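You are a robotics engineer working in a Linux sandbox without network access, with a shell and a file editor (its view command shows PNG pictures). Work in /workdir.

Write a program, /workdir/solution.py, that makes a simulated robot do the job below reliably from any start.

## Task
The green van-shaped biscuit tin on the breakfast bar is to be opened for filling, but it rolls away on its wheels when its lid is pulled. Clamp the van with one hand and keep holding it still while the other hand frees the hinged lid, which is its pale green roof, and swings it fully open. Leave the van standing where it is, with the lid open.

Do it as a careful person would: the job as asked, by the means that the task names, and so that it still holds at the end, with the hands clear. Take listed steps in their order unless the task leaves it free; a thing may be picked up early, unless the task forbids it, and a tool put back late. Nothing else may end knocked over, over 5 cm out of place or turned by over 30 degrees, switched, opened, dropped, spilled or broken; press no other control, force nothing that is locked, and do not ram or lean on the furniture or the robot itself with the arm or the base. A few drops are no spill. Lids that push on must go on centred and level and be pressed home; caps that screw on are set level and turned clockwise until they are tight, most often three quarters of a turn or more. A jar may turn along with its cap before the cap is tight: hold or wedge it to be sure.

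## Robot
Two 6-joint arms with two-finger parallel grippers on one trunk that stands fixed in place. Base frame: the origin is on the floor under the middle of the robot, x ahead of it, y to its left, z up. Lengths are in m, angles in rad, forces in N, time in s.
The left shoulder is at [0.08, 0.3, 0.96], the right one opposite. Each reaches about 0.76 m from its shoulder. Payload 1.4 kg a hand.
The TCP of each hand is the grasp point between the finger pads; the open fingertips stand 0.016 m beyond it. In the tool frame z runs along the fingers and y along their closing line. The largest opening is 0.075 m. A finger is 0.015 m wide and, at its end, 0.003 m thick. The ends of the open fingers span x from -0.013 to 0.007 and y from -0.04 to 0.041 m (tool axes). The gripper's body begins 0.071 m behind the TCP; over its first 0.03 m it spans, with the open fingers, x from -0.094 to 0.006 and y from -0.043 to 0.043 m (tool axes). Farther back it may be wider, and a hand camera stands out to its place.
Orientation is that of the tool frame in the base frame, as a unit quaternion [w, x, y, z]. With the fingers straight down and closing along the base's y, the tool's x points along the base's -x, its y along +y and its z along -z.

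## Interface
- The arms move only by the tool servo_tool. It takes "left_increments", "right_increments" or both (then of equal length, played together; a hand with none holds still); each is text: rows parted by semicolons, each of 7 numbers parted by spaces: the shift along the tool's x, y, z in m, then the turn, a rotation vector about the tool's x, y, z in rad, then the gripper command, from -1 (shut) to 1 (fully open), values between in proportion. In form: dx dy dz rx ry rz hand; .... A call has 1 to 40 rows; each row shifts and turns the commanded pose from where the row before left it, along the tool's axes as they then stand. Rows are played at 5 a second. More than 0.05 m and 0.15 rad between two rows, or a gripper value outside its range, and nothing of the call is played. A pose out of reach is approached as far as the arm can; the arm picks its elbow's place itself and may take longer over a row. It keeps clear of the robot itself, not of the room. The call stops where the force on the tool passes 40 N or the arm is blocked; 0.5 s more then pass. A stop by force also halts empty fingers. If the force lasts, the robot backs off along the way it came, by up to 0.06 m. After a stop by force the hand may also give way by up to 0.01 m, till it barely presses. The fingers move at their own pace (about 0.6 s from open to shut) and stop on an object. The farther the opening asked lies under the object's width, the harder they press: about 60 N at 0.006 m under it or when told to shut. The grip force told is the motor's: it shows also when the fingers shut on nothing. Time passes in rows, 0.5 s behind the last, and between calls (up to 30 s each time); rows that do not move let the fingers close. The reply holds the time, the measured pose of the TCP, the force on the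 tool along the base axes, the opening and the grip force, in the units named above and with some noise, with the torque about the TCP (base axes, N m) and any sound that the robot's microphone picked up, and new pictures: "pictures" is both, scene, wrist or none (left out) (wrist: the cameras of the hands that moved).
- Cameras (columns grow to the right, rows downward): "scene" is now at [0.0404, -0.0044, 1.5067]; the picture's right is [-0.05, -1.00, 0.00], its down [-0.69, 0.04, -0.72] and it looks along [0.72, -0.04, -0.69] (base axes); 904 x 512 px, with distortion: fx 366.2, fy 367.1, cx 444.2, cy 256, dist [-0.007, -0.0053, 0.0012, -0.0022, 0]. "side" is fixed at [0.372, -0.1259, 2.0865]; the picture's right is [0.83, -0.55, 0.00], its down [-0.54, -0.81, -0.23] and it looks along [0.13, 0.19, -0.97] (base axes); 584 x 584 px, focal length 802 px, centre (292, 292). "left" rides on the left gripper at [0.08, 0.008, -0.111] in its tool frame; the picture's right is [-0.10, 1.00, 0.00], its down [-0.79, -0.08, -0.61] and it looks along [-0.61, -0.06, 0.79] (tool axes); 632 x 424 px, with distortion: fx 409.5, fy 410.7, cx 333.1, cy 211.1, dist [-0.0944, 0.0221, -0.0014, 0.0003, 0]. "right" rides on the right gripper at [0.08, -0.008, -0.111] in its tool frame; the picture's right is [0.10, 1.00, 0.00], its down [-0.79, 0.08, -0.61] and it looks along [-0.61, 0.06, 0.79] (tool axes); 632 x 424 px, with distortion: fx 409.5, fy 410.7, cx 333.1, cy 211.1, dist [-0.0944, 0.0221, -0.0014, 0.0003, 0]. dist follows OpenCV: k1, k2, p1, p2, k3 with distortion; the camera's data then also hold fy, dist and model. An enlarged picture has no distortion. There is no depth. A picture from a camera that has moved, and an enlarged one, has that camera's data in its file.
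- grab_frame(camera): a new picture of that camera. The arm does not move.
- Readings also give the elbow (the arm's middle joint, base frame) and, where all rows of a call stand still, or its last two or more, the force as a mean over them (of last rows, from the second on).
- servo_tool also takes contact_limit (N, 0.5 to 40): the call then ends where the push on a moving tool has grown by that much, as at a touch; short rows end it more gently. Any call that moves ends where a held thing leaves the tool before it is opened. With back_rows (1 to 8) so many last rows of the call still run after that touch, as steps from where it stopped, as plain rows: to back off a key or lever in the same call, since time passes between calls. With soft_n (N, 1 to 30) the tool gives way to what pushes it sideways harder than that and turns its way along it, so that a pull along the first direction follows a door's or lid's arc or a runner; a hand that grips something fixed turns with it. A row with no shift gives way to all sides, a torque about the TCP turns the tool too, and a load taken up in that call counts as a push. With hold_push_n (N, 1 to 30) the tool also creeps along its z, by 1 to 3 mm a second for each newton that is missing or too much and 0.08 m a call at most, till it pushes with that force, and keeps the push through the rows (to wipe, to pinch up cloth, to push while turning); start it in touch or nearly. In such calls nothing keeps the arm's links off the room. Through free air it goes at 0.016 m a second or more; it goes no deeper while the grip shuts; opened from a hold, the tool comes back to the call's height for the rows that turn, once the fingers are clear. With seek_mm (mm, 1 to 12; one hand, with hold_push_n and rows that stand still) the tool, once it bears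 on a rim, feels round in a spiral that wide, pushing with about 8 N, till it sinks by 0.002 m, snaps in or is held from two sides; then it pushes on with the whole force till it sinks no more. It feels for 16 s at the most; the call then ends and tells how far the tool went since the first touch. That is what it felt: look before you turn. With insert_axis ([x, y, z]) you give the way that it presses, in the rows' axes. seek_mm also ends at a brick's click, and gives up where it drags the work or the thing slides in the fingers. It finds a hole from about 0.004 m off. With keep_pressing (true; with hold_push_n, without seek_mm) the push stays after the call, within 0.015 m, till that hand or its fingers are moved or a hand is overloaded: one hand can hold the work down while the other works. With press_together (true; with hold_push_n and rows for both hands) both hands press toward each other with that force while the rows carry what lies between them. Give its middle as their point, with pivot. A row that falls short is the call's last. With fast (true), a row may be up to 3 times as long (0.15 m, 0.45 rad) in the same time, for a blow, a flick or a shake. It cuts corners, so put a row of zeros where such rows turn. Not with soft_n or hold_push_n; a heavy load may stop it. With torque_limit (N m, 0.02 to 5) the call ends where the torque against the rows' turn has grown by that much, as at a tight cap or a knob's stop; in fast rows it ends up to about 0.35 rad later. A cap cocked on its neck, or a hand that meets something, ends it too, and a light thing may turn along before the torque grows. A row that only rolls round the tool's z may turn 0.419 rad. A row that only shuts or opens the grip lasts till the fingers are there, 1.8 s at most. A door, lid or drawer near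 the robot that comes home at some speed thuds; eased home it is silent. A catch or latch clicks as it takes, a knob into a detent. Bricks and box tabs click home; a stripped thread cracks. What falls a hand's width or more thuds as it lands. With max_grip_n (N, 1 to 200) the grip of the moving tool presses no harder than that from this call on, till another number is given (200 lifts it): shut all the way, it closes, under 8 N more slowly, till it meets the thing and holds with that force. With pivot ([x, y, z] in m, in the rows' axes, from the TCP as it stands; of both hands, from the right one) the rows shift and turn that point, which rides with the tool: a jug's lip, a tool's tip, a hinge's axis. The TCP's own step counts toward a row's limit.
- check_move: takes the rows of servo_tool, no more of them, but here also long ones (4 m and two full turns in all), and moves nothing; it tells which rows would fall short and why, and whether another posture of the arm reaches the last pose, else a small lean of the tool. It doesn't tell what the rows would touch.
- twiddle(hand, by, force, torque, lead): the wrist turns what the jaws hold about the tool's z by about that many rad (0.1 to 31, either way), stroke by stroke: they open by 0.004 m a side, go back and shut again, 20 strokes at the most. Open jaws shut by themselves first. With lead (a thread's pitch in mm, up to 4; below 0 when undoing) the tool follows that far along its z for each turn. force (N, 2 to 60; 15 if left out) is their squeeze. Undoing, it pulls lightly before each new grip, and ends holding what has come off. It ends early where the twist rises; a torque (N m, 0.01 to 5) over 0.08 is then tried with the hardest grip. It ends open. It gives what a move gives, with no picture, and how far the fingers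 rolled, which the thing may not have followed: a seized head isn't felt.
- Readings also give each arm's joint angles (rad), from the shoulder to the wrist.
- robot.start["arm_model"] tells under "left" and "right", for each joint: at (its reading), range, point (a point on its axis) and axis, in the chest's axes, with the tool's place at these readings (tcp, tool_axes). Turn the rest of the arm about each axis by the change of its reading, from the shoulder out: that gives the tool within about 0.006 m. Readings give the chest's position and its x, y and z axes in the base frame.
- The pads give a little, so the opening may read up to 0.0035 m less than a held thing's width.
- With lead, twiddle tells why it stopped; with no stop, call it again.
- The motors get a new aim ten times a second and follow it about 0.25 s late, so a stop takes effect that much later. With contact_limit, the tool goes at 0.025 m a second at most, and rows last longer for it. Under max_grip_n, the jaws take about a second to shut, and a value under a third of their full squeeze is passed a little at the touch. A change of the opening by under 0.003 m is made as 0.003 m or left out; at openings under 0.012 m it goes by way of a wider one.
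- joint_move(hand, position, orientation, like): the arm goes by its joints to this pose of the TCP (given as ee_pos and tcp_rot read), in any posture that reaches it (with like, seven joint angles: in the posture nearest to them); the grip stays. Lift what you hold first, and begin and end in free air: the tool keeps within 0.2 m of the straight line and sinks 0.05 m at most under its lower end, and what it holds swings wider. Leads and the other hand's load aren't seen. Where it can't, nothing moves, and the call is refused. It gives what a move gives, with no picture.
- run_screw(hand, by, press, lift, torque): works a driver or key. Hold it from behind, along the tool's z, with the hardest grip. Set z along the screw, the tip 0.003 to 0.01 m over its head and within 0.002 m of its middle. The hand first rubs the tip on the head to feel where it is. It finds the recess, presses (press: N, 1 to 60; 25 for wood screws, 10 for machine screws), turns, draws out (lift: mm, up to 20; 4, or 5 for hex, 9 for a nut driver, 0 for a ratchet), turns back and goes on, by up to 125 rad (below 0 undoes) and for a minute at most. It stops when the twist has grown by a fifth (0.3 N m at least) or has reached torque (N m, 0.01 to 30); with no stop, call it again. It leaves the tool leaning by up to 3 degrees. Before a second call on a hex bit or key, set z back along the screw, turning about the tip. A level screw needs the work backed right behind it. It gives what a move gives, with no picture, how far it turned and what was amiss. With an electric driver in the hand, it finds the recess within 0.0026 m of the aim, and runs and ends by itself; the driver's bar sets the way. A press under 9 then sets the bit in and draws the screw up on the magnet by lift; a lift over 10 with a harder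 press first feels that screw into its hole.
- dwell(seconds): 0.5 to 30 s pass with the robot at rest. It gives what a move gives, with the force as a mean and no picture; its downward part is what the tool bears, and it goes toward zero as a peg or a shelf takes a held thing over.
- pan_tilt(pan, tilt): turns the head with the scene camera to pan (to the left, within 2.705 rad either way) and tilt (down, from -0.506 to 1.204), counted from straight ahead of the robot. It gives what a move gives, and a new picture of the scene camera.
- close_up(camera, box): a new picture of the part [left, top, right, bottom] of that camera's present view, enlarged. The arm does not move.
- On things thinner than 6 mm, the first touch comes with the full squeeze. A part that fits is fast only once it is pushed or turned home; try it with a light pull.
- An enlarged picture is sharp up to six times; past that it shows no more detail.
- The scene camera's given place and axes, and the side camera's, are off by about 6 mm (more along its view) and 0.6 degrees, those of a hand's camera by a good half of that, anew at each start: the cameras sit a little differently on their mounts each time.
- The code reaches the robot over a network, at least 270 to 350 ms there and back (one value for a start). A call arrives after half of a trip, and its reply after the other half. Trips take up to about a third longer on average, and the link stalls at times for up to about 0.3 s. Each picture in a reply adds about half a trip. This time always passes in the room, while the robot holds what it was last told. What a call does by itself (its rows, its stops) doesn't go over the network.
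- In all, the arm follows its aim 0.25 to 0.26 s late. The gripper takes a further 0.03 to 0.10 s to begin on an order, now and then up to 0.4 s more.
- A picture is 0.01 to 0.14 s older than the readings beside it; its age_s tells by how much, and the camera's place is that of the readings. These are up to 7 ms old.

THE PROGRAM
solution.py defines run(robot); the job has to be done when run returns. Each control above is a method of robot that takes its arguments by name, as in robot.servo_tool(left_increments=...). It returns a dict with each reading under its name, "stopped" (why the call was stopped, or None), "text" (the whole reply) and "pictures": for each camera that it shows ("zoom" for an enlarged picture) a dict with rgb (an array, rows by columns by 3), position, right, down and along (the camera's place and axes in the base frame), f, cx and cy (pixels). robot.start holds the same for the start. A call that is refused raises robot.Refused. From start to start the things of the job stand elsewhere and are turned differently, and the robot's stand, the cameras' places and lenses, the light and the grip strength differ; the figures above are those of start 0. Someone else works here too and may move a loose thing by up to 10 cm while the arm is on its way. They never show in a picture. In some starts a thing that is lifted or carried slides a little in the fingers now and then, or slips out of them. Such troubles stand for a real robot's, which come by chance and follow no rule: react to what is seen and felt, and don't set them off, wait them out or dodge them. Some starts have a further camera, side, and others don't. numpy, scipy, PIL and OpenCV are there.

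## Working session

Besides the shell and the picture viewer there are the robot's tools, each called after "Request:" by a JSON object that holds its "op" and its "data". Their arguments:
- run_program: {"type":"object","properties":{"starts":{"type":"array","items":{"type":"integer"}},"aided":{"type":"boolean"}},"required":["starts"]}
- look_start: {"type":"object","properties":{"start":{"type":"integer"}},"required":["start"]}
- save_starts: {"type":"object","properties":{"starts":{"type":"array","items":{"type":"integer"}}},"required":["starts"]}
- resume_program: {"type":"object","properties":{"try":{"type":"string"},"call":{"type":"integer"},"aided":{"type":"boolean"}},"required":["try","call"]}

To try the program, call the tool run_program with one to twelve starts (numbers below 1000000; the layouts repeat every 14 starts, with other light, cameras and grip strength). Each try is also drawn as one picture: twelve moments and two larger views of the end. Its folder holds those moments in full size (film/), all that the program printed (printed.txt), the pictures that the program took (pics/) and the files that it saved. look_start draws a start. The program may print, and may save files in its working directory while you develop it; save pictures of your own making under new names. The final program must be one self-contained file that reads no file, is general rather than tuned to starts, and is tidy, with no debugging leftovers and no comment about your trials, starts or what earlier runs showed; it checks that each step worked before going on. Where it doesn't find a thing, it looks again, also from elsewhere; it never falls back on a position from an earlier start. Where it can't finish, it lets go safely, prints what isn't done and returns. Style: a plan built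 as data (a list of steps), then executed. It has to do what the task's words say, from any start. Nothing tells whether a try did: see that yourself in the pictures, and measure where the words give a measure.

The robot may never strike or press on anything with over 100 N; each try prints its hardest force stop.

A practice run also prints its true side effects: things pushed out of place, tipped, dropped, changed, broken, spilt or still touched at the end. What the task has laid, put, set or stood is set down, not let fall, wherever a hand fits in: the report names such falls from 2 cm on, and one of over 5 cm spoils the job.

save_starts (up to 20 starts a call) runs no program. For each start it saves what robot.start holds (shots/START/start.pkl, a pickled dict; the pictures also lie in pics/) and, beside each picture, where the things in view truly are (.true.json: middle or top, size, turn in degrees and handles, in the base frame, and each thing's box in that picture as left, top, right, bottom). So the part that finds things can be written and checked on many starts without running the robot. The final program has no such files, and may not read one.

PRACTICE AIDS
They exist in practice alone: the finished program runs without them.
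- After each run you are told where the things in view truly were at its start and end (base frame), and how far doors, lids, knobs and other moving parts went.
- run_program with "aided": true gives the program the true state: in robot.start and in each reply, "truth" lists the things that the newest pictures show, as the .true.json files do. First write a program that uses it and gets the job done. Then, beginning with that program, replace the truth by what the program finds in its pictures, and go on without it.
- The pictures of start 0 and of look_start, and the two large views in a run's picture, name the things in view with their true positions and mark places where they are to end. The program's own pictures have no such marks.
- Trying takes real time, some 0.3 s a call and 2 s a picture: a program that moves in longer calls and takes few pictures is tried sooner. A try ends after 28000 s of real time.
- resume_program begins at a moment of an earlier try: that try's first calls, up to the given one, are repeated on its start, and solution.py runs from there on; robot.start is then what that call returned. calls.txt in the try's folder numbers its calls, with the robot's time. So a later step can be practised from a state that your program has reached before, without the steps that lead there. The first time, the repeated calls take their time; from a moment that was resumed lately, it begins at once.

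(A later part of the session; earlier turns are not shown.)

```bash
cd /workdir/dev && cat c2.py fit0.py util.py t1.py ortho.py mont.py && ls ../runs/008_start0 ../runs/008_start0/pics && cat ../runs/008_start0/printed.txt
```

```text
from fit0 import *
import pickle,time,sys
from PIL import Image
M=dict(PAR); M.update(fz0=32,fz1=87,wz0=58,wz1=82,ly=41.5,by=38,nz1=66,ny=25,ay=47,hy=31,hz=54,gx=-97,gy=21,nx0=-95)
if len(sys.argv)>1: M=pickle.load(open('M.pkl','rb'))
V=[]
for s,c in CEN.items():
    for f in ('001_zoom','002_zoom','004_left','004_right','006_left','006_right','007_zoom','008_zoom','009_zoom'):
        v=View(load(f'../runs/005_start{s}/pics/{f}.png')); v.C0=camvan(v,vanT(c)); v.name=(s,f)
        v.fixed=f in('001_zoom','002_zoom','009_zoom'); V.append(v)
keys=[k for k in M if k not in('bz0','bz1','nz0')]
M0=dict(M); about=np.array([0,0,60.])
for outer in range(4):
    for v in V:
        v.C,_=max((refine(v,M,C,sig=(30,.01) if v.fixed else (30,.1)) for C in coarse(v,M,v.C0,span=120 if v.name[1] in('007_zoom','008_zoom') else 90,top=4)),key=lambda r:r[1]['score'])
    for R in ((12,8,6,4) if outer<2 else (6,4,3)):
        n=len(keys); H=np.zeros((n+6*len(V),)*2); rows=[]
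        for i,v in enumerate(V):
            A,idx=marks(M,v.C[:3,3]); p,t,nn=v.lay(v.C,A); sc=v.K[0,0]/np.linalg.norm(v.C[:3,3]-about)
            off,wt,ins=v.search(p,t,nn,A[:,9],R*max(1,sc/3),sc)
            J=np.zeros((len(p),len(H)))
            for j,e in enumerate([.01]*3+[1e-4]*3): J[:,n+6*i+j]=((v.px(moved(v.C,np.eye(6)[j]*e,about),A[:,:3])-p)*nn).sum(1)/e
            for j,k in enumerate(keys):
                M2=dict(M); M2[k]+=.01; J[:,j]=((v.px(v.C,marks(M2,v.C[:3,3],idx)[:,:3])-p)*nn).sum(1)/.01
            rows.append((J,off,wt)); v.score=((wt*(np.abs(off)<1.5)).sum(),ins.sum())
        J=np.vstack([r[0] for r in rows]); off=np.concatenate([r[1] for r in rows]); wt=np.concatenate([r[2] for r in rows])
        PJ=[];Pb=[]
        def pri(d,val,s):
            r=np.zeros(len(H)); cur=0
            for k,c in d.items(): r[keys.index(k)]=c; cur+=c*M[k]
            PJ.append(r/s); Pb.append((val-cur)/s)
        for k in keys: pri({k:1},M[k],3)
        pri({'az':1},21,.01); pri({'ax0':1},-70.6,.1); pri({'ax1':1},64,.1)
        for i,v in enumerate(V):
            x0=np.r_[np.zeros(3),rotvec(v.C0[:3,:3]@v.C[:3,:3].T)]
            for j in range(6):
                s=[100,.004 if v.fixed else .03][j//3]; r=np.zeros(len(H)); r[n+6*i+j]=1/s; PJ.append(r); Pb.append(x0[j]/s)
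        PJ=np.array(PJ);Pb=np.array(Pb); x=np.zeros(len(H))
        for it in range(6):
            w=wt/(1+((off-J@x)/max(.7,R/4))**2)**(1 if it<3 else 2)
            x=np.linalg.solve(J.T@(J*w[:,None])+PJ.T@PJ,J.T@(w*off)+PJ.T@Pb)
        for j,k in enumerate(keys): M[k]+=x[j]
        for i,v in enumerate(V): v.C=moved(v.C,x[n+6*i:n+6*i+6],about)
    print({k:round(float(M[k]),1) for k in keys},sum(v.score[0] for v in V))
pickle.dump(M,open('M.pkl','wb'))
for v in V:
    if v.name[0] in(3,12): print(v.name,round(v.score[0]),v.score[1],np.round(v.C[:3,3]-v.C0[:3,3]),np.round(np.degrees(rotvec(v.C[:3,:3]@v.C0[:3,:3].T)),1))
    if v.name[0]==3: Image.fromarray(draw(v,M,v.C)).save(f'/tmp/o_{v.name[1]}.png')
from util import *
PAR=dict(lx0=-34.,lx1=102.,ly=42.,lz0=96.5,lz1=105.,lr=3.,
 bx0=-28.,bx1=100.,by=39.,bz0=18.,bz1=96.,br=3.,
 nx0=-94.,ny=26.,nz0=20.,nz1=68.,nr=8.,
 px0=-21.5,px1=93.,py=33.,
 fx0=-21.,fx1=92.,fz0=27.,fz1=83.,
 wx0=56.,wx1=87.,wz0=54.,wz1=78.,
 sy=31.,sz0=70.,sz1=90.,
 ax0=-70.6,ax1=64.,az=21.,ay=50.,ar=13.,
 hx=-100.,hy=33.,hz=55.,hr=7.,
 gx=-97.,gy=20.,gz0=24.,gz1=64.)
X,Y,Z=np.eye(3)
def marks(M,eye,fixed=None):
    """rows: point(3) tangent(3) toward-bright(3) ridge(1)"""
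    out=[]; g=lambda *k:[M[a] if a[0]!='-' else -M[a[1:]] for a in k]
    def seg(a,b,bright,ridge=0,n=12,face=None,trim=.08):
        a=np.array(a,float);b=np.array(b,float)
        P=a+(b-a)*np.linspace(trim,1-trim,n)[:,None]
        ok=np.ones(n) if face is None else (unitr(eye-P)@face>0.2)
        out.append(np.column_stack([P,np.tile(unit(b-a),(n,1)),np.tile(bright,(n,1)),np.full(n,ridge),ok]))
    def rect(c,face,ridge=0,n=(16,8),trim=.1):
        c=np.array(c,float); m=c.mean(0)
        for i in range(4):
            a,b=c[i],c[(i+1)%4]; seg(a,b,unit(m-(a+b)/2),ridge,n[i%2],face,trim)
    def circ(c,r,face,sign,n=20):
        e=np.cross(face,Z); t=np.linspace(0,2*np.pi,n,endpoint=False)[:,None]; d=np.cos(t)*e+np.sin(t)*Z
        P=c+r*d; out.append(np.column_stack([P,np.cross(face,d),sign*d,np.zeros(n),unitr(eye-P)@face>0.3]))
    boxes=[(np.array(g('lx0','-ly','lz0')),np.array(g('lx1','ly','lz1')),M['lr']),
           (np.array(g('bx0','-by','bz0')),np.array(g('bx1','by','bz1')),M['br']),
           (np.array(g('nx0','-ny','nz0')),np.array([M['bx0']+4,M['ny'],M['nz1']]),M['nr'])]
    for bi,(lo,hi,r) in enumerate(boxes):
        for k in range(3):
            i,j=(k+1)%3,(k+2)%3
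            n=[[16,10,3],[12,8,10],[8,8,6]][bi][k]
            for si in (-1,1):
                for sj in (-1,1):
                    P=np.zeros((n,3)); P[:,k]=np.linspace(lo[k]+r,hi[k]-r,n+2)[1:-1]
                    P[:,i]=hi[i]-r if si>0 else lo[i]+r; P[:,j]=hi[j]-r if sj>0 else lo[j]+r
                    N=unitr(np.cross(np.eye(3)[k],eye-P)); N*=np.sign(N[:,i]*si+N[:,j]*sj)[:,None]
                    ok=(N[:,i]*si>-0.03)&(N[:,j]*sj>-0.03)
                    if bi>0: ok&=P[:,2]>(50 if bi==2 or P[0,0]<0 else 40)
                    Q=P+r*N
                    for bj,(l2,h2,r2) in enumerate(boxes):
                        if bj!=bi: ok&=~crosses(eye,eye+(Q-eye)*3,l2-1,h2+1)
                    out.append(np.column_stack([Q,np.tile(np.eye(3)[k],(n,1)),N,np.zeros(n),ok]))
    nb=sum(len(o) for o in out)
    rect([g('px0','py','lz1'),g('px1','py','lz1'),g('px1','-py','lz1'),g('px0','-py','lz1')],Z,n=(20,12))
    rect([g('bx0','sy','sz0'),g('bx0','-sy','sz0'),g('bx0','-sy','sz1'),g('bx0','sy','sz1')],-X,n=(12,6))
    rect([g('gx','gy','gz0'),g('gx','-gy','gz0'),g('gx','-gy','gz1'),g('gx','gy','gz1')],-X,n=(8,8))
    for s in (1,-1):
        S=np.array([1,s,1])
        rect(np.array([g('fx0','by','fz0'),g('fx1','by','fz0'),g('fx1','by','fz1'),g('fx0','by','fz1')])*S,s*Y,1,n=(28,14),trim=.05)
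        rect(np.array([g('wx0','by','wz0'),g('wx1','by','wz0'),g('wx1','by','wz1'),g('wx0','by','wz1')])*S,s*Y,n=(6,5),trim=.18)
        for a in ('ax0','ax1'): circ(np.array(g(a,'ay','az'))*S,M['ar'],s*Y,1)
        circ(np.array(g('hx','hy','hz'))*S,M['hr'],-X,-1,12)
    A=np.vstack(out)
    if fixed is not None: return A[fixed]
    ok=A[:,10]>0
    for lo,hi,r in boxes: ok[nb:]&=~crosses(eye,A[nb:,:3],lo+.8,hi-.8)
    for s in (1,-1):
        ok&=~((np.hypot(A[:,0]-M['ax1'],A[:,2]-21)<24)&(A[:,9]>0))
    return A[ok],np.flatnonzero(ok)
def unitr(v): return v/np.linalg.norm(v,axis=-1,keepdims=True)
def crosses(a,B,lo,hi):
    d=B-a; d=np.where(np.abs(d)<1e-9,1e-9,d); t0=(lo-a)/d; t1=(hi-a)/d
    return np.maximum(np.minimum(t0,t1).max(1),0)<np.minimum(np.maximum(t0,t1).min(1),1)
class View:
    def __init__(s,p):
        s.K=np.array([[p['f'],0,p['cx']],[0,p.get('fy',p['f']),p['cy']],[0,0,1.]])
        rgb=p['rgb']
        if 'dist' in p: rgb=cv2.undistort(rgb,s.K,np.array(p['dist'],float))
        s.rgb=rgb; s.L=cv2.GaussianBlur(np.sqrt(rgb[:,:,0].astype(np.float32)+6),(0,0),0.8); s.T=camT(p); s.h,s.w=s.L.shape
    def px(s,C,P):
        c=(P-C[:3,3])@C[:3,:3]; return c[:,:2]/c[:,2:]*np.diag(s.K)[:2]+s.K[:2,2]
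    def lay(s,C,A):
        p=s.px(C,A[:,:3]); t=unitr(s.px(C,A[:,:3]+.1*A[:,3:6])-p); n=np.column_stack([-t[:,1],t[:,0]])
        n*=np.sign(((s.px(C,A[:,:3]+.1*A[:,6:9])-p)*n).sum(1))[:,None]
        return p,t,n
    def search(s,p,t,n,ridge,R,lw):
        k=np.arange(-R-4,R+4.01,.5)
        pr=0
        for a in (-2,0,2):
            q=(p+a*t)[:,None]+k[None,:,None]*n[:,None]
            pr=pr+cv2.remap(s.L,q[...,0].astype(np.float32),q[...,1].astype(np.float32),cv2.INTER_LINEAR,borderMode=cv2.BORDER_REPLICATE)/3
        m=len(k); c=slice(8,m-8)
        step=pr[:,11:m-5]-pr[:,5:m-11]
        w=int(np.clip(lw*2+3,4,8))
        rid=2*(pr[:,c]-np.maximum(pr[:,8-w:m-8-w],pr[:,8+w:m-8+w]))*0+(2*pr[:,c]-pr[:,8-w:m-8-w]-pr[:,8+w:m-8+w])-0.5*np.abs(pr[:,8-w:m-8-w]-pr[:,8+w:m-8+w])
        resp=np.where(ridge[:,None]>0,rid,step); k=k[c]
        peak=np.zeros_like(resp); mid=resp[:,1:-1]; peak[:,1:-1]=np.where((mid>resp[:,:-2])&(mid>=resp[:,2:]),mid,0)
        i=np.clip((np.minimum(peak,2.5)*np.exp(-.7*(k/R)**2)).argmax(1),1,len(k)-2); r=np.arange(len(i))
        a,b,c=resp[r,i-1],resp[r,i],resp[r,i+1]
        off=k[i]+.5*np.clip(.5*(a-c)/np.minimum(a-2*b+c,-1e-6),-1,1)
        inside=(p>4).all(1)&(p[:,0]<s.w-5)&(p[:,1]<s.h-5)
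        return off,np.clip((peak[r,i]-.3)/.7,0,1)*inside,inside
def moved(C,x,about):
    R=rot(x[3:]); return pose(R@C[:3,:3],about+R@(C[:3,3]-about)+x[:3])
def refine(v,M,C,radii=(10,7,5,4,3,3),C0=None,sig=(30,.1)):
    about=np.array([0,0,60.]); 
    for R in radii:
        A,idx=marks(M,C[:3,3]); p,t,n=v.lay(C,A)
        scale=v.K[0,0]/np.linalg.norm(C[:3,3]-about)
        off,wt,ins=v.search(p,t,n,A[:,9],R,scale*1.0)
        J=np.column_stack([((v.px(moved(C,np.eye(6)[i]*e,about),A[:,:3])-p)*n).sum(1)/e for i,e in enumerate([.01]*3+[1e-4]*3)])
        x=np.zeros(6); Pr=np.diag([sig[0]**-2.]*3+[sig[1]**-2.]*3)*9
        for it in range(6):
            w=wt/(1+((off-J@x)/max(.7,R/4))**2)**(1 if it<3 else 2)
            x=np.linalg.solve(J.T@(J*w[:,None])+Pr,J.T@(w*off))
        C=moved(C,x,about)
    res=off-J@x
    return C,dict(idx=idx,target=p+off[:,None]*n,n=n,wt=wt,res=res,ins=ins,score=(wt*(np.abs(res)<1.5)).sum(),N=ins.sum())
def coarse(v,M,C,span=90,top=6):
    k=3; L=cv2.resize(v.L,None,fx=1/k,fy=1/k,interpolation=cv2.INTER_AREA)
    gx,gy=[cv2.Sobel(L,cv2.CV_32F,*d)/4 for d in ((1,0),(0,1))]
    S=span//k; pad=2*S+40
    maps=[]
    for a in np.arange(16)*np.pi/8:
        c,s=np.cos(a),np.sin(a); g=np.clip(gx*c+gy*s-np.abs(gy*c-gx*s),0,1.5)
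        maps.append(np.pad(cv2.GaussianBlur(cv2.dilate(g,np.ones((2,2))),(0,0),.8),pad))
    cands=[]; about=np.array([0,0,60.])
    for roll in (-.1,-.05,0,.05,.1):
        for sc in (.9,.95,1,1.05,1.1):
            d=C[:3,3]-about; H=moved(C,np.r_[d*(sc-1),unit(d)*roll],about)
            A,_=marks(M,H[:3,3]); p,t,n=v.lay(H,A)
            o=np.round(np.arctan2(n[:,1],n[:,0])/(np.pi/8)).astype(int)%16; q=np.round((p-1)/k).astype(int)+pad
            acc=np.zeros((2*S+1,2*S+1),np.float32)
            for (x,y),oi,rd in zip(q,o,A[:,9]):
                if x<S or y<S or x>=maps[0].shape[1]-S-1 or y>=maps[0].shape[0]-S-1: continue
                acc+=maps[oi][y-S:y+S+1,x-S:x+S+1]*(.5 if rd else 1)
                if rd: acc+=maps[(oi+8)%16][y-S:y+S+1,x-S:x+S+1]*.5
            y,x=np.unravel_index(acc.argmax(),acc.shape)
            c=v.px(H,about[None])[0]; Ki=np.linalg.inv(v.K)
            a=unit(Ki@np.r_[c,1]); b=unit(Ki@np.r_[c+k*np.array([x-S,y-S]),1])
            cands.append((acc.max(),pose(H[:3,:3]@rot(np.cross(b,a)),H[:3,3])))
    return [c[1] for c in sorted(cands,key=lambda c:-c[0])[:top]]
def draw(v,M,C,info=None,sc=1):
    im=cv2.resize(v.rgb,None,fx=sc,fy=sc,interpolation=cv2.INTER_CUBIC) if sc!=1 else v.rgb.copy()
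    A,_=marks(M,C[:3,3]); p=v.px(C,A[:,:3])
    for q in p:
        if np.abs(q).max()<3000: cv2.circle(im,tuple(np.round(((q+.5)*sc-.5)*16).astype(int)),20,(255,0,255),-1,cv2.LINE_AA,4)
    return im
def camvan(v,V):
    C=np.linalg.inv(V)@v.T; C[:3,3]*=1e3; return C
CEN={0:(.571,.016),3:(.504,.002),7:(.631,.002),8:(.571,-.032),12:(.621,-.073)}
import json,cv2,numpy as np
from kin import *
np.set_printoptions(precision=4,suppress=True,linewidth=200)
def load(f):
    p=json.load(open(f[:-4]+'.json'))
    for k in ('position','right','down','along','dist'):
        if k in p: p[k]=np.array(p[k],float)
    p['rgb']=cv2.imread(f)[:,:,::-1].copy(); return p
def camT(p):
    U,_,V=np.linalg.svd(np.column_stack([p['right'],p['down'],p['along']])); return pose(U@V,p['position'])
def vanT(c,yaw=75):
    a=np.radians(yaw); u=np.array([np.cos(a),np.sin(a),0]); Z=np.array([0,0,1.])
    return pose(np.column_stack([u,np.cross(Z,u),Z]),np.r_[c[:2],.92])
def ray(p,uv):
    return np.array([(uv[0]-p['cx'])/p['f'],(uv[1]-p['cy'])/p.get('fy',p['f']),1])
def hit(p,V,uv,axis,val):
    T=np.linalg.inv(V)@camT(p); d=T[:3,:3]@ray(p,uv); return T[:3,3]+d*(val-T[axis,3])/d[axis]
from vision import *
from util import load,vanT,quat_R
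import time,pickle
CEN={0:(.571,.016),3:(.504,.002),7:(.631,.002),8:(.571,-.032),12:(.621,-.073)}
np.set_printoptions(precision=1,suppress=True,linewidth=200)
for s,c in CEN.items():
    d=pickle.load(open(f'../shots/{s}/start.pkl','rb')); mount={}
    for h in ('left','right'):
        P=Picture(d['pictures'][h]); m0=np.linalg.inv(pose(quat_R(d[h+'_tcp_rot']),d[h+'_ee_pos']))@P.camera
        m,a,n=P.refine(lambda e:finger_marks(.075),m0,m0,(.0035,.005),m0[:3,3],(45,30,15,8,5,3,3)); mount[h]=m
        print(s,h,a,n,gap(m0,m)*1e3)
    for f in ('004_left','004_right','006_left','006_right'):
        t=time.time(); P=Picture(load(f'../runs/005_start{s}/pics/{f}.png')); P.hide_fingers(mount[f[4:]],.075)
        C0=np.linalg.inv(vanT(c))@P.camera
        C,a,n=P.fit(van_marks,C0,(.02,.07),VAN_MIDDLE,100,(-.1,-.05,0,.05,.1),(.9,.95,1,1.05,1.1),(-.06,0,.06))
        g=gap(C0,C); print('   ',f,round(a),n,g[:3]*1e3,np.degrees(g[3:]),round(time.time()-t,2))
from vision import *
from util import load,vanT
from PIL import Image
CEN={0:(.571,.016),3:(.504,.002),7:(.631,.002),8:(.571,-.032),12:(.621,-.073)}
def nofront(e):
    m=van_marks(e); return m[m[:,0]>-.1]
def ortho(f,c,axis,val,rng,sc=7,fixed=True,gam=.7):
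    P=Picture(load(f)); C0=np.linalg.inv(vanT(c))@P.camera
    C,a,n=P.fit(nofront,C0,(.015,.007 if fixed else .07),VAN_MIDDLE,100,(-.05,0,.05),(.95,1,1.05))
    print(f,a,n,C[:3,3])
    (a0,a1),(b0,b1)=rng; A,B=np.meshgrid(np.arange(a0,a1,1/sc),np.arange(b1,b0,-1/sc))
    X=np.zeros(A.shape+(3,)); oth=[i for i in range(3) if i!=axis]; X[...,oth[0]]=A; X[...,oth[1]]=B; X[...,axis]=val
    px=P.pixels(C,X.reshape(-1,3)*MM).reshape(A.shape+(2,)).astype(np.float32)
    im=cv2.remap(P.rgb,px,None,cv2.INTER_CUBIC); im=np.clip((im/255)**gam*255,0,255).astype(np.uint8)
    for a in range(-120,121,10):
        for b in range(-120,121,10): cv2.circle(im,(int((a-a0)*sc),int((b1-b)*sc)),1,(255,0,255),-1)
        cv2.putText(im,str(a),(int((a-a0)*sc)-12,12),0,.4,(255,255,255)); cv2.putText(im,str(a),(0,int((b1-a)*sc)+4),0,.4,(255,255,255))
    return im
if __name__=='__main__':
    a=ortho('../runs/005_start0/pics/002_zoom.png',CEN[0],2,56.5,((-120,-20),(-55,55)),6)
    b=ortho('../runs/005_start7/pics/006_left.png',CEN[7],1,31,((-120,-20),(0,110)),6,False,.5)
    c=ortho('../runs/005_start0/pics/008_zoom.png',CEN[0],0,-106,((-50,50),(0,110)),6,False)
    Image.fromarray(np.hstack([a,b,c])).save('../pics/m.png')
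import sys
from PIL import Image, ImageDraw
def mont(files,out,cols=2,w=632):
    ims=[Image.open(f).convert('RGB') for f in files]
    ims=[m.resize((w,int(m.height*w/m.width)),Image.LANCZOS) for m in ims]
    rows=[ims[i:i+cols] for i in range(0,len(ims),cols)]
    H=sum(max(m.height for m in r) for r in rows)
    W=Image.new('RGB',(w*cols,H)); y=0;k=0
    for r in rows:
        for i,m in enumerate(r):
            ImageDraw.Draw(m).text((3,3),'/'.join(files[k].split('/')[-3::2]),fill=(255,0,255)); k+=1
            W.paste(m,(i*w,y))
        y+=max(m.height for m in r)
    W.save(out)
if __name__=='__main__':
    mont(sys.argv[3:],'/workdir/pics/m.png',int(sys.argv[1]),int(sys.argv[2]))
../runs/008_start0:
calls.txt
film
film.png
pics
printed.txt
solution.py

../runs/008_start0/pics:
000_left.json
000_left.png
000_right.json
000_right.png
000_scene.json
000_scene.png
000_side.json
000_side.png
004_right.json
004_right.png
005_left.json
005_left.png
007_right.json
007_right.png
011_right.json
011_right.png
016_right.json
016_right.png
022_right.json
022_right.png
024_left.json
024_left.png
028_left.json
028_left.png
032_left.json
032_left.png
036_left.json
036_left.png
039_left.json
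039_left.png
040_zoom.json
040_zoom.png
041_zoom.json
041_zoom.png
042_scene.json
042_scene.png
043_scene.json
043_scene.png
044_scene.json
044_scene.png
045_scene.json
045_scene.png
046_scene.json
046_scene.png
047_scene.json
047_scene.png
048_scene.json
048_scene.png
049_scene.json
049_scene.png
050_zoom.json
050_zoom.png
051_left.json
051_left.png
052_right.json
052_right.png
  sight right 159 192 at [-175.8   -1.4  114.9] corr [ -4.2  -0.9 -10.7] [ 0.2  1.4 -0.5] [('van-shap', [0.571, 0.016, 0.977], 75.0, 0, None), ('biscuit ', [0.579, 0.049, 1.021], None, None, -0.0)]
  sight left 162 178 at [ 61.5 134.9 131.1] corr [0.6 7.6 1.4] [ 0.3 -0.1  2.3] [('van-shap', [0.571, 0.016, 0.977], 75.0, 0, None), ('biscuit ', [0.579, 0.049, 1.021], None, None, -0.0)]
  sight right 125 173 at [-112.7    0.3  103.5] corr [ 2.7 -0.1  5. ] [ 0.3  3.  -0.1] [('van-shap', [0.571, 0.016, 0.977], 75.0, 0, None), ('biscuit ', [0.579, 0.049, 1.021], None, None, -0.0)]
  sight right 76 123 at [-71.6   1.2  71.2] corr [-1.4  1.2  0.1] [0.1 1.7 0.2] [('van-shap', [0.571, 0.016, 0.977], 75.0, 0, None), ('biscuit ', [0.579, 0.049, 1.021], None, None, -0.0)]
  sight right 52 78 at [-55.2   1.   57.4] corr [ 1.   0.5 -1.1] [-0.  -1.1  0.3] [('van-shap', [0.571, 0.016, 0.977], 75.0, 0, None), ('biscuit ', [0.579, 0.049, 1.021], None, None, -0.0)]
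there right t=18.8 at [-55.2   1.   57.4] lag [-1.3 -0.   3.8] [-0.7 -0.2 -0.1] F [-1.7  2.6 -0.6] w 75.0 0.2  []
there right t=23.1 at [-56.    0.5  59. ] lag [-0.7  2.5  2.1] [ 0.1 -0.3  0.4] F [-2.6  5.  -1.8] w 75.0 0.1  []
shut right t=25.6 at [-55.5  -1.2  58.5] lag [-0.2  0.8  1.7] [-0.1 -0.1 -0. ] F [ 0.5 -2.3  1.5] w 55.7 58.6  []
  sight right 47 72 at [-58.2  -0.9  58.5] corr [-2.7  0.3 -0. ] [ 0.4  1.3 -0.8] [('van-shap', [0.571, 0.016, 0.977], 75.0, 0, None), ('biscuit ', [0.58, 0.049, 1.021], None, None, -0.0)]
  sight left 105 110 at [-36.3  91.6 100.8] corr [ 0.5  5.  -1.1] [-2.   0.3 -0.7] [('van-shap', [0.571, 0.016, 0.977], 75.0, 0, None), ('biscuit ', [0.58, 0.049, 1.021], None, None, -0.0)]
  sight left 99 106 at [-42.3  63.8  99.9] corr [-2.5  3.4  0.5] [-1.4  0.3 -0.4] [('van-shap', [0.571, 0.016, 0.977], 75.0, 0, None), ('biscuit ', [0.58, 0.049, 1.021], None, None, -0.0)]
  sight left 52 104 at [-46.5  35.6  97. ] corr [-5.4 -1.  -2. ] [-1.1  1.8 -0.4] [('van-shap', [0.594, 0.001, 0.98], 71.0, 3, None), ('biscuit ', [0.603, 0.034, 1.023], None, None, -0.0)]
in left t=36.1 at [-46.5  35.6  97. ] lag [-10.2   9.8   3.8] [-0.7  0.2 -0.2] F [ 3.2 13.7  0.9] w 29.4 0.2  []
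  sight left 55 108 at [-37.8  40.6  97.8] corr [5.4 7.6 0.4] [-2.3  1.6 -0.7] [('van-shap', [0.597, 0.001, 0.98], 71.0, 4, None), ('biscuit ', [0.605, 0.034, 1.024], None, None, -0.0)]
against left t=39.1 at [-37.8  40.6  97.8] lag [-22.8   4.6  -3. ] [-0.4  0.9 -2.4] F [-6.1  1.3 -0.2] w 29.4 0.0  []
    right t=39.1 at [-62.6 -24.7  61.2] lag [ -6.9 -22.6   4.9] [-3.8  0.1 -4. ] F [ 0.1 -3.  -0.8] w 55.7 58.6  []
pinch left t=47.2 at [-34.7  41.2 101.4] lag [-19.8   5.    0.6] [-0.7  0.9 -2. ] F [-5.1  2.1  0.2] w 8.1 16.9  []
  sight left 60 110 at [-39.9  46.  100.9] corr [-5.2  4.8 -0.4] [-1.4  0.3 -0.3] [('van-shap', [0.6, 0.001, 0.981], 71.0, 4, None), ('biscuit ', [0.608, 0.034, 1.024], None, None, -0.0)]
lift2 left t=50.1 at [-34.4  41.3 101.6] lag [-19.5   5.5  -3.3] [-0.5  0.7 -2.1] F [-4.6  3.8 -1.5] w 7.8 15.6  []
      right t=50.1 at [-61.7 -26.5  61.3] lag [ -5.9 -24.4   5.1] [-4.3  0.  -4.1] F [ 0.  -2.9 -0.4] w 55.7 58.7  []
       [('van-shap', [0.599, 0.002, 0.981], 71.0, 4, None), ('biscuit ', [0.607, 0.035, 1.024], None, None, -0.0)]
lift4 left t=51.7 at [-34.3  40.9 102. ] lag [-19.4   5.6  -7.1] [ 0.  -0.  -2.5] F [-3.3  4.7 -0.8] w 7.8 15.8  []
      right t=51.7 at [-61.6 -26.5  61.3] lag [ -5.8 -24.4   5.1] [-4.3  0.  -4.1] F [ 0.9 -3.7 -0.7] w 55.7 58.8  []
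       [('van-shap', [0.599, 0.002, 0.981], 71.0, 4, None), ('biscuit ', [0.607, 0.035, 1.024], None, None, -0.0)]
lift6 left t=53.3 at [-34.   41.  102.6] lag [-19.2   6.3 -10.4] [ 0.9 -1.  -2.3] F [-4.9  3.1 -2.3] w 8.1 16.8  []
      right t=53.3 at [-61.1 -25.6  61.1] lag [ -5.4 -23.4   4.9] [-4.2  0.  -4.3] F [ 0.8 -3.8 -1. ] w 55.7 59.0  []
       [('van-shap', [0.599, 0.002, 0.98], 71.0, 4, None), ('biscuit ', [0.607, 0.036, 1.024], None, None, -0.0)]
lift8 left t=54.9 at [-34.   40.8 102.6] lag [-19.4   6.7 -14.4] [ 1.5 -1.5 -2.3] F [-2.7  4.4 -3.3] w 8.1 17.6  []
      right t=54.9 at [-60.7 -25.2  61.1] lag [ -5.  -23.    4.9] [-4.2 -0.  -4.1] F [ 1.4 -2.5  0.1] w 55.7 58.9  []
       [('van-shap', [0.598, 0.003, 0.98], 71.0, 4, None), ('biscuit ', [0.606, 0.036, 1.024], None, None, 0.0)]
lift10 left t=56.5 at [-33.9  40.3 103.1] lag [-19.8   6.6 -17.9] [ 2.1 -1.9 -2.4] F [-4.   3.6 -2. ] w 8.4 18.7  []
      right t=56.5 at [-60.7 -25.2  61.1] lag [ -5.  -23.    4.9] [-4.1 -0.  -4.2] F [ 1.3 -4.1 -0.5] w 55.7 58.9  []
       [('van-shap', [0.598, 0.003, 0.98], 71.0, 4, None), ('biscuit ', [0.606, 0.036, 1.024], None, None, 0.0)]
lift12 left t=58.0 at [-33.9  40.3 103.5] lag [-20.4   7.1 -21.5] [ 2.8 -2.5 -2.8] F [-2.7  6.2 -3.1] w 8.4 19.7  []
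      right t=58.0 at [-60.7 -24.4  60.9] lag [ -5.  -22.3   4.7] [-3.9  0.1 -4.2] F [ 2.1 -3.7  0.4] w 55.7 58.7  []
       [('van-shap', [0.598, 0.003, 0.98], 71.0, 4, None), ('biscuit ', [0.606, 0.036, 1.024], None, None, 0.0)]
lift14 left t=59.6 at [-33.4  40.5 104.4] lag [-20.6   8.  -24.7] [ 3.5 -2.8 -3.1] F [-3.6  3.6 -2.9] w 8.7 21.9  []
      right t=59.6 at [-60.4 -23.8  60.9] lag [ -4.6 -21.7   4.6] [-3.7  0.1 -4.1] F [ 0.6 -2.6  0.2] w 55.7 59.1  []
       [('van-shap', [0.597, 0.004, 0.98], 71.0, 4, None), ('biscuit ', [0.606, 0.037, 1.024], None, None, 0.0)]
lift16 left t=61.7 at [-33.1  40.4 104.6] lag [-21.    8.5 -28.4] [ 4.2 -3.2 -3.4] F [-4.   2.7 -2.5] w 8.7 59.9  []
      right t=61.7 at [-59.7 -23.5  61.1] lag [ -4.  -21.3   4.9] [-3.6  0.1 -4.1] F [ 1.6 -3.5  0.9] w 55.7 58.5  []
       [('van-shap', [0.597, 0.004, 0.98], 71.0, 4, None), ('biscuit ', [0.605, 0.038, 1.024], None, None, 0.1)]
```

View /workdir/runs/008_start0/film.png

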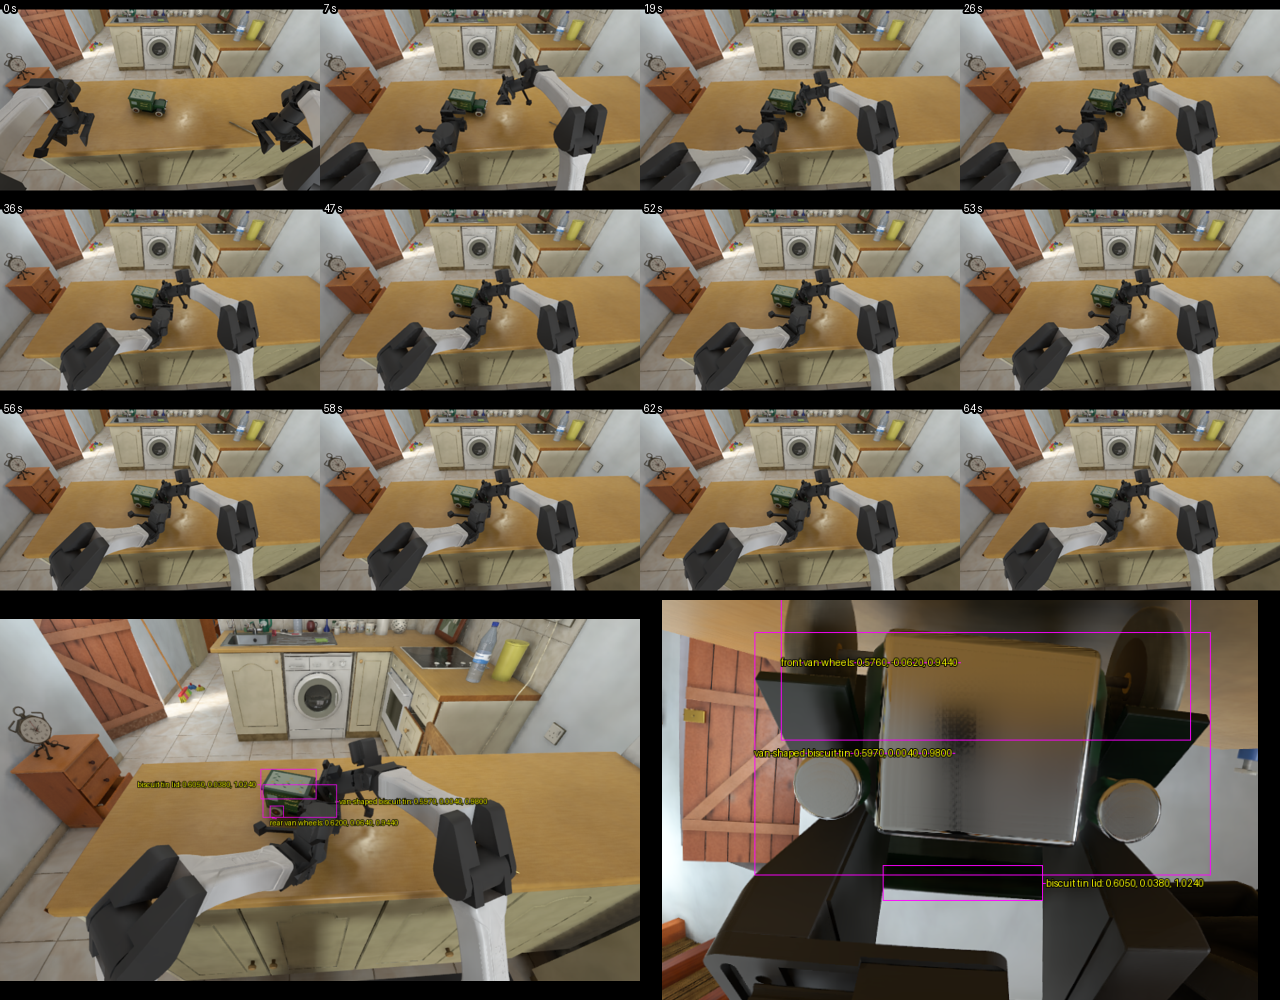

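```bash
cd /workdir/dev && R=../runs/008_start0/pics; python3 mont.py 2 700 $R/007_right.png $R/011_right.png $R/022_right.png $R/028_left.png $R/040_zoom.png $R/041_zoom.png; cat ../runs/008_start0/calls.txt | cut -c1-150 | head -60; cat ../shots/0/pics/000_scene.true.json
```

```text
1 2.1 s servo_tool
2 7.0 s servo_tool
3 7.2 s grab_frame
4 8.4 s grab_frame
5 11.0 s servo_tool
6 11.3 s grab_frame
7 13.1 s servo_tool
8 14.3 s servo_tool
9 14.6 s grab_frame
10 16.3 s servo_tool
11 17.6 s servo_tool
12 18.8 s servo_tool
13 19.3 s grab_frame
14 20.6 s servo_tool
15 21.7 s servo_tool
16 23.1 s servo_tool
17 25.6 s servo_tool
18 26.0 s grab_frame
19 28.3 s servo_tool
20 28.6 s grab_frame
21 30.1 s servo_tool
22 31.3 s servo_tool
23 31.6 s grab_frame
24 33.6 s servo_tool
25 34.9 s servo_tool
26 36.1 s servo_tool
27 36.4 s grab_frame
28 37.9 s servo_tool
29 39.1 s servo_tool
30 39.4 s grab_frame
31 47.2 s servo_tool
32 47.5 s grab_frame
33 48.1 s close_up
34 48.5 s close_up
35 50.1 s servo_tool
36 51.7 s servo_tool
37 53.3 s servo_tool
38 54.9 s servo_tool
39 56.5 s servo_tool
40 58.0 s servo_tool
41 59.6 s servo_tool
42 61.7 s servo_tool
43 62.1 s close_up
44 62.7 s grab_frame
45 63.1 s grab_frame
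{"time_s": 0.0, "things": [{"name": "van-shaped biscuit tin", "centre": [0.571, 0.016, 0.977], "size": [0.2, 0.078, 0.078], "yaw": 75.0, "tilt": 0, "foot_top_z": [0.938, 1.016], "box": [364, 244, 475, 296]}, {"name": "biscuit tin lid", "centre": [0.579, 0.049, 1.021], "handles": [[0.562, -0.017, 1.02]], "moves": "turns", "axis": [-0.97, 0.26, 0.0], "pivot": [0.597, 0.114, 1.018], "now": -0.0, "shut_open": [0.0, 110.0], "box": [361, 224, 441, 264]}, {"name": "ballpoint pen", "centre": [0.399, -0.482, 0.924], "size": [0.15, 0.008, 0.008], "yaw": -130.0, "tilt": 0, "foot_top_z": [0.92, 0.928], "box": [647, 316, 729, 358]}, {"name": "rear van wheels", "centre": [0.587, 0.078, 0.941], "moves": "turns", "axis": [-0.97, 0.26, 0.0], "pivot": [0.587, 0.078, 0.941], "now": 0.0, "shut_open": [0.0, 360.0], "box": [374, 276, 395, 292]}, {"name": "front van wheels", "centre": [0.552, -0.052, 0.941], "moves": "turns", "axis": [-0.97, 0.26, 0.0], "pivot": [0.552, -0.052, 0.941], "now": 0.0, "shut_open": [0.0, 360.0], "box": [438, 287, 460, 303]}]}
```

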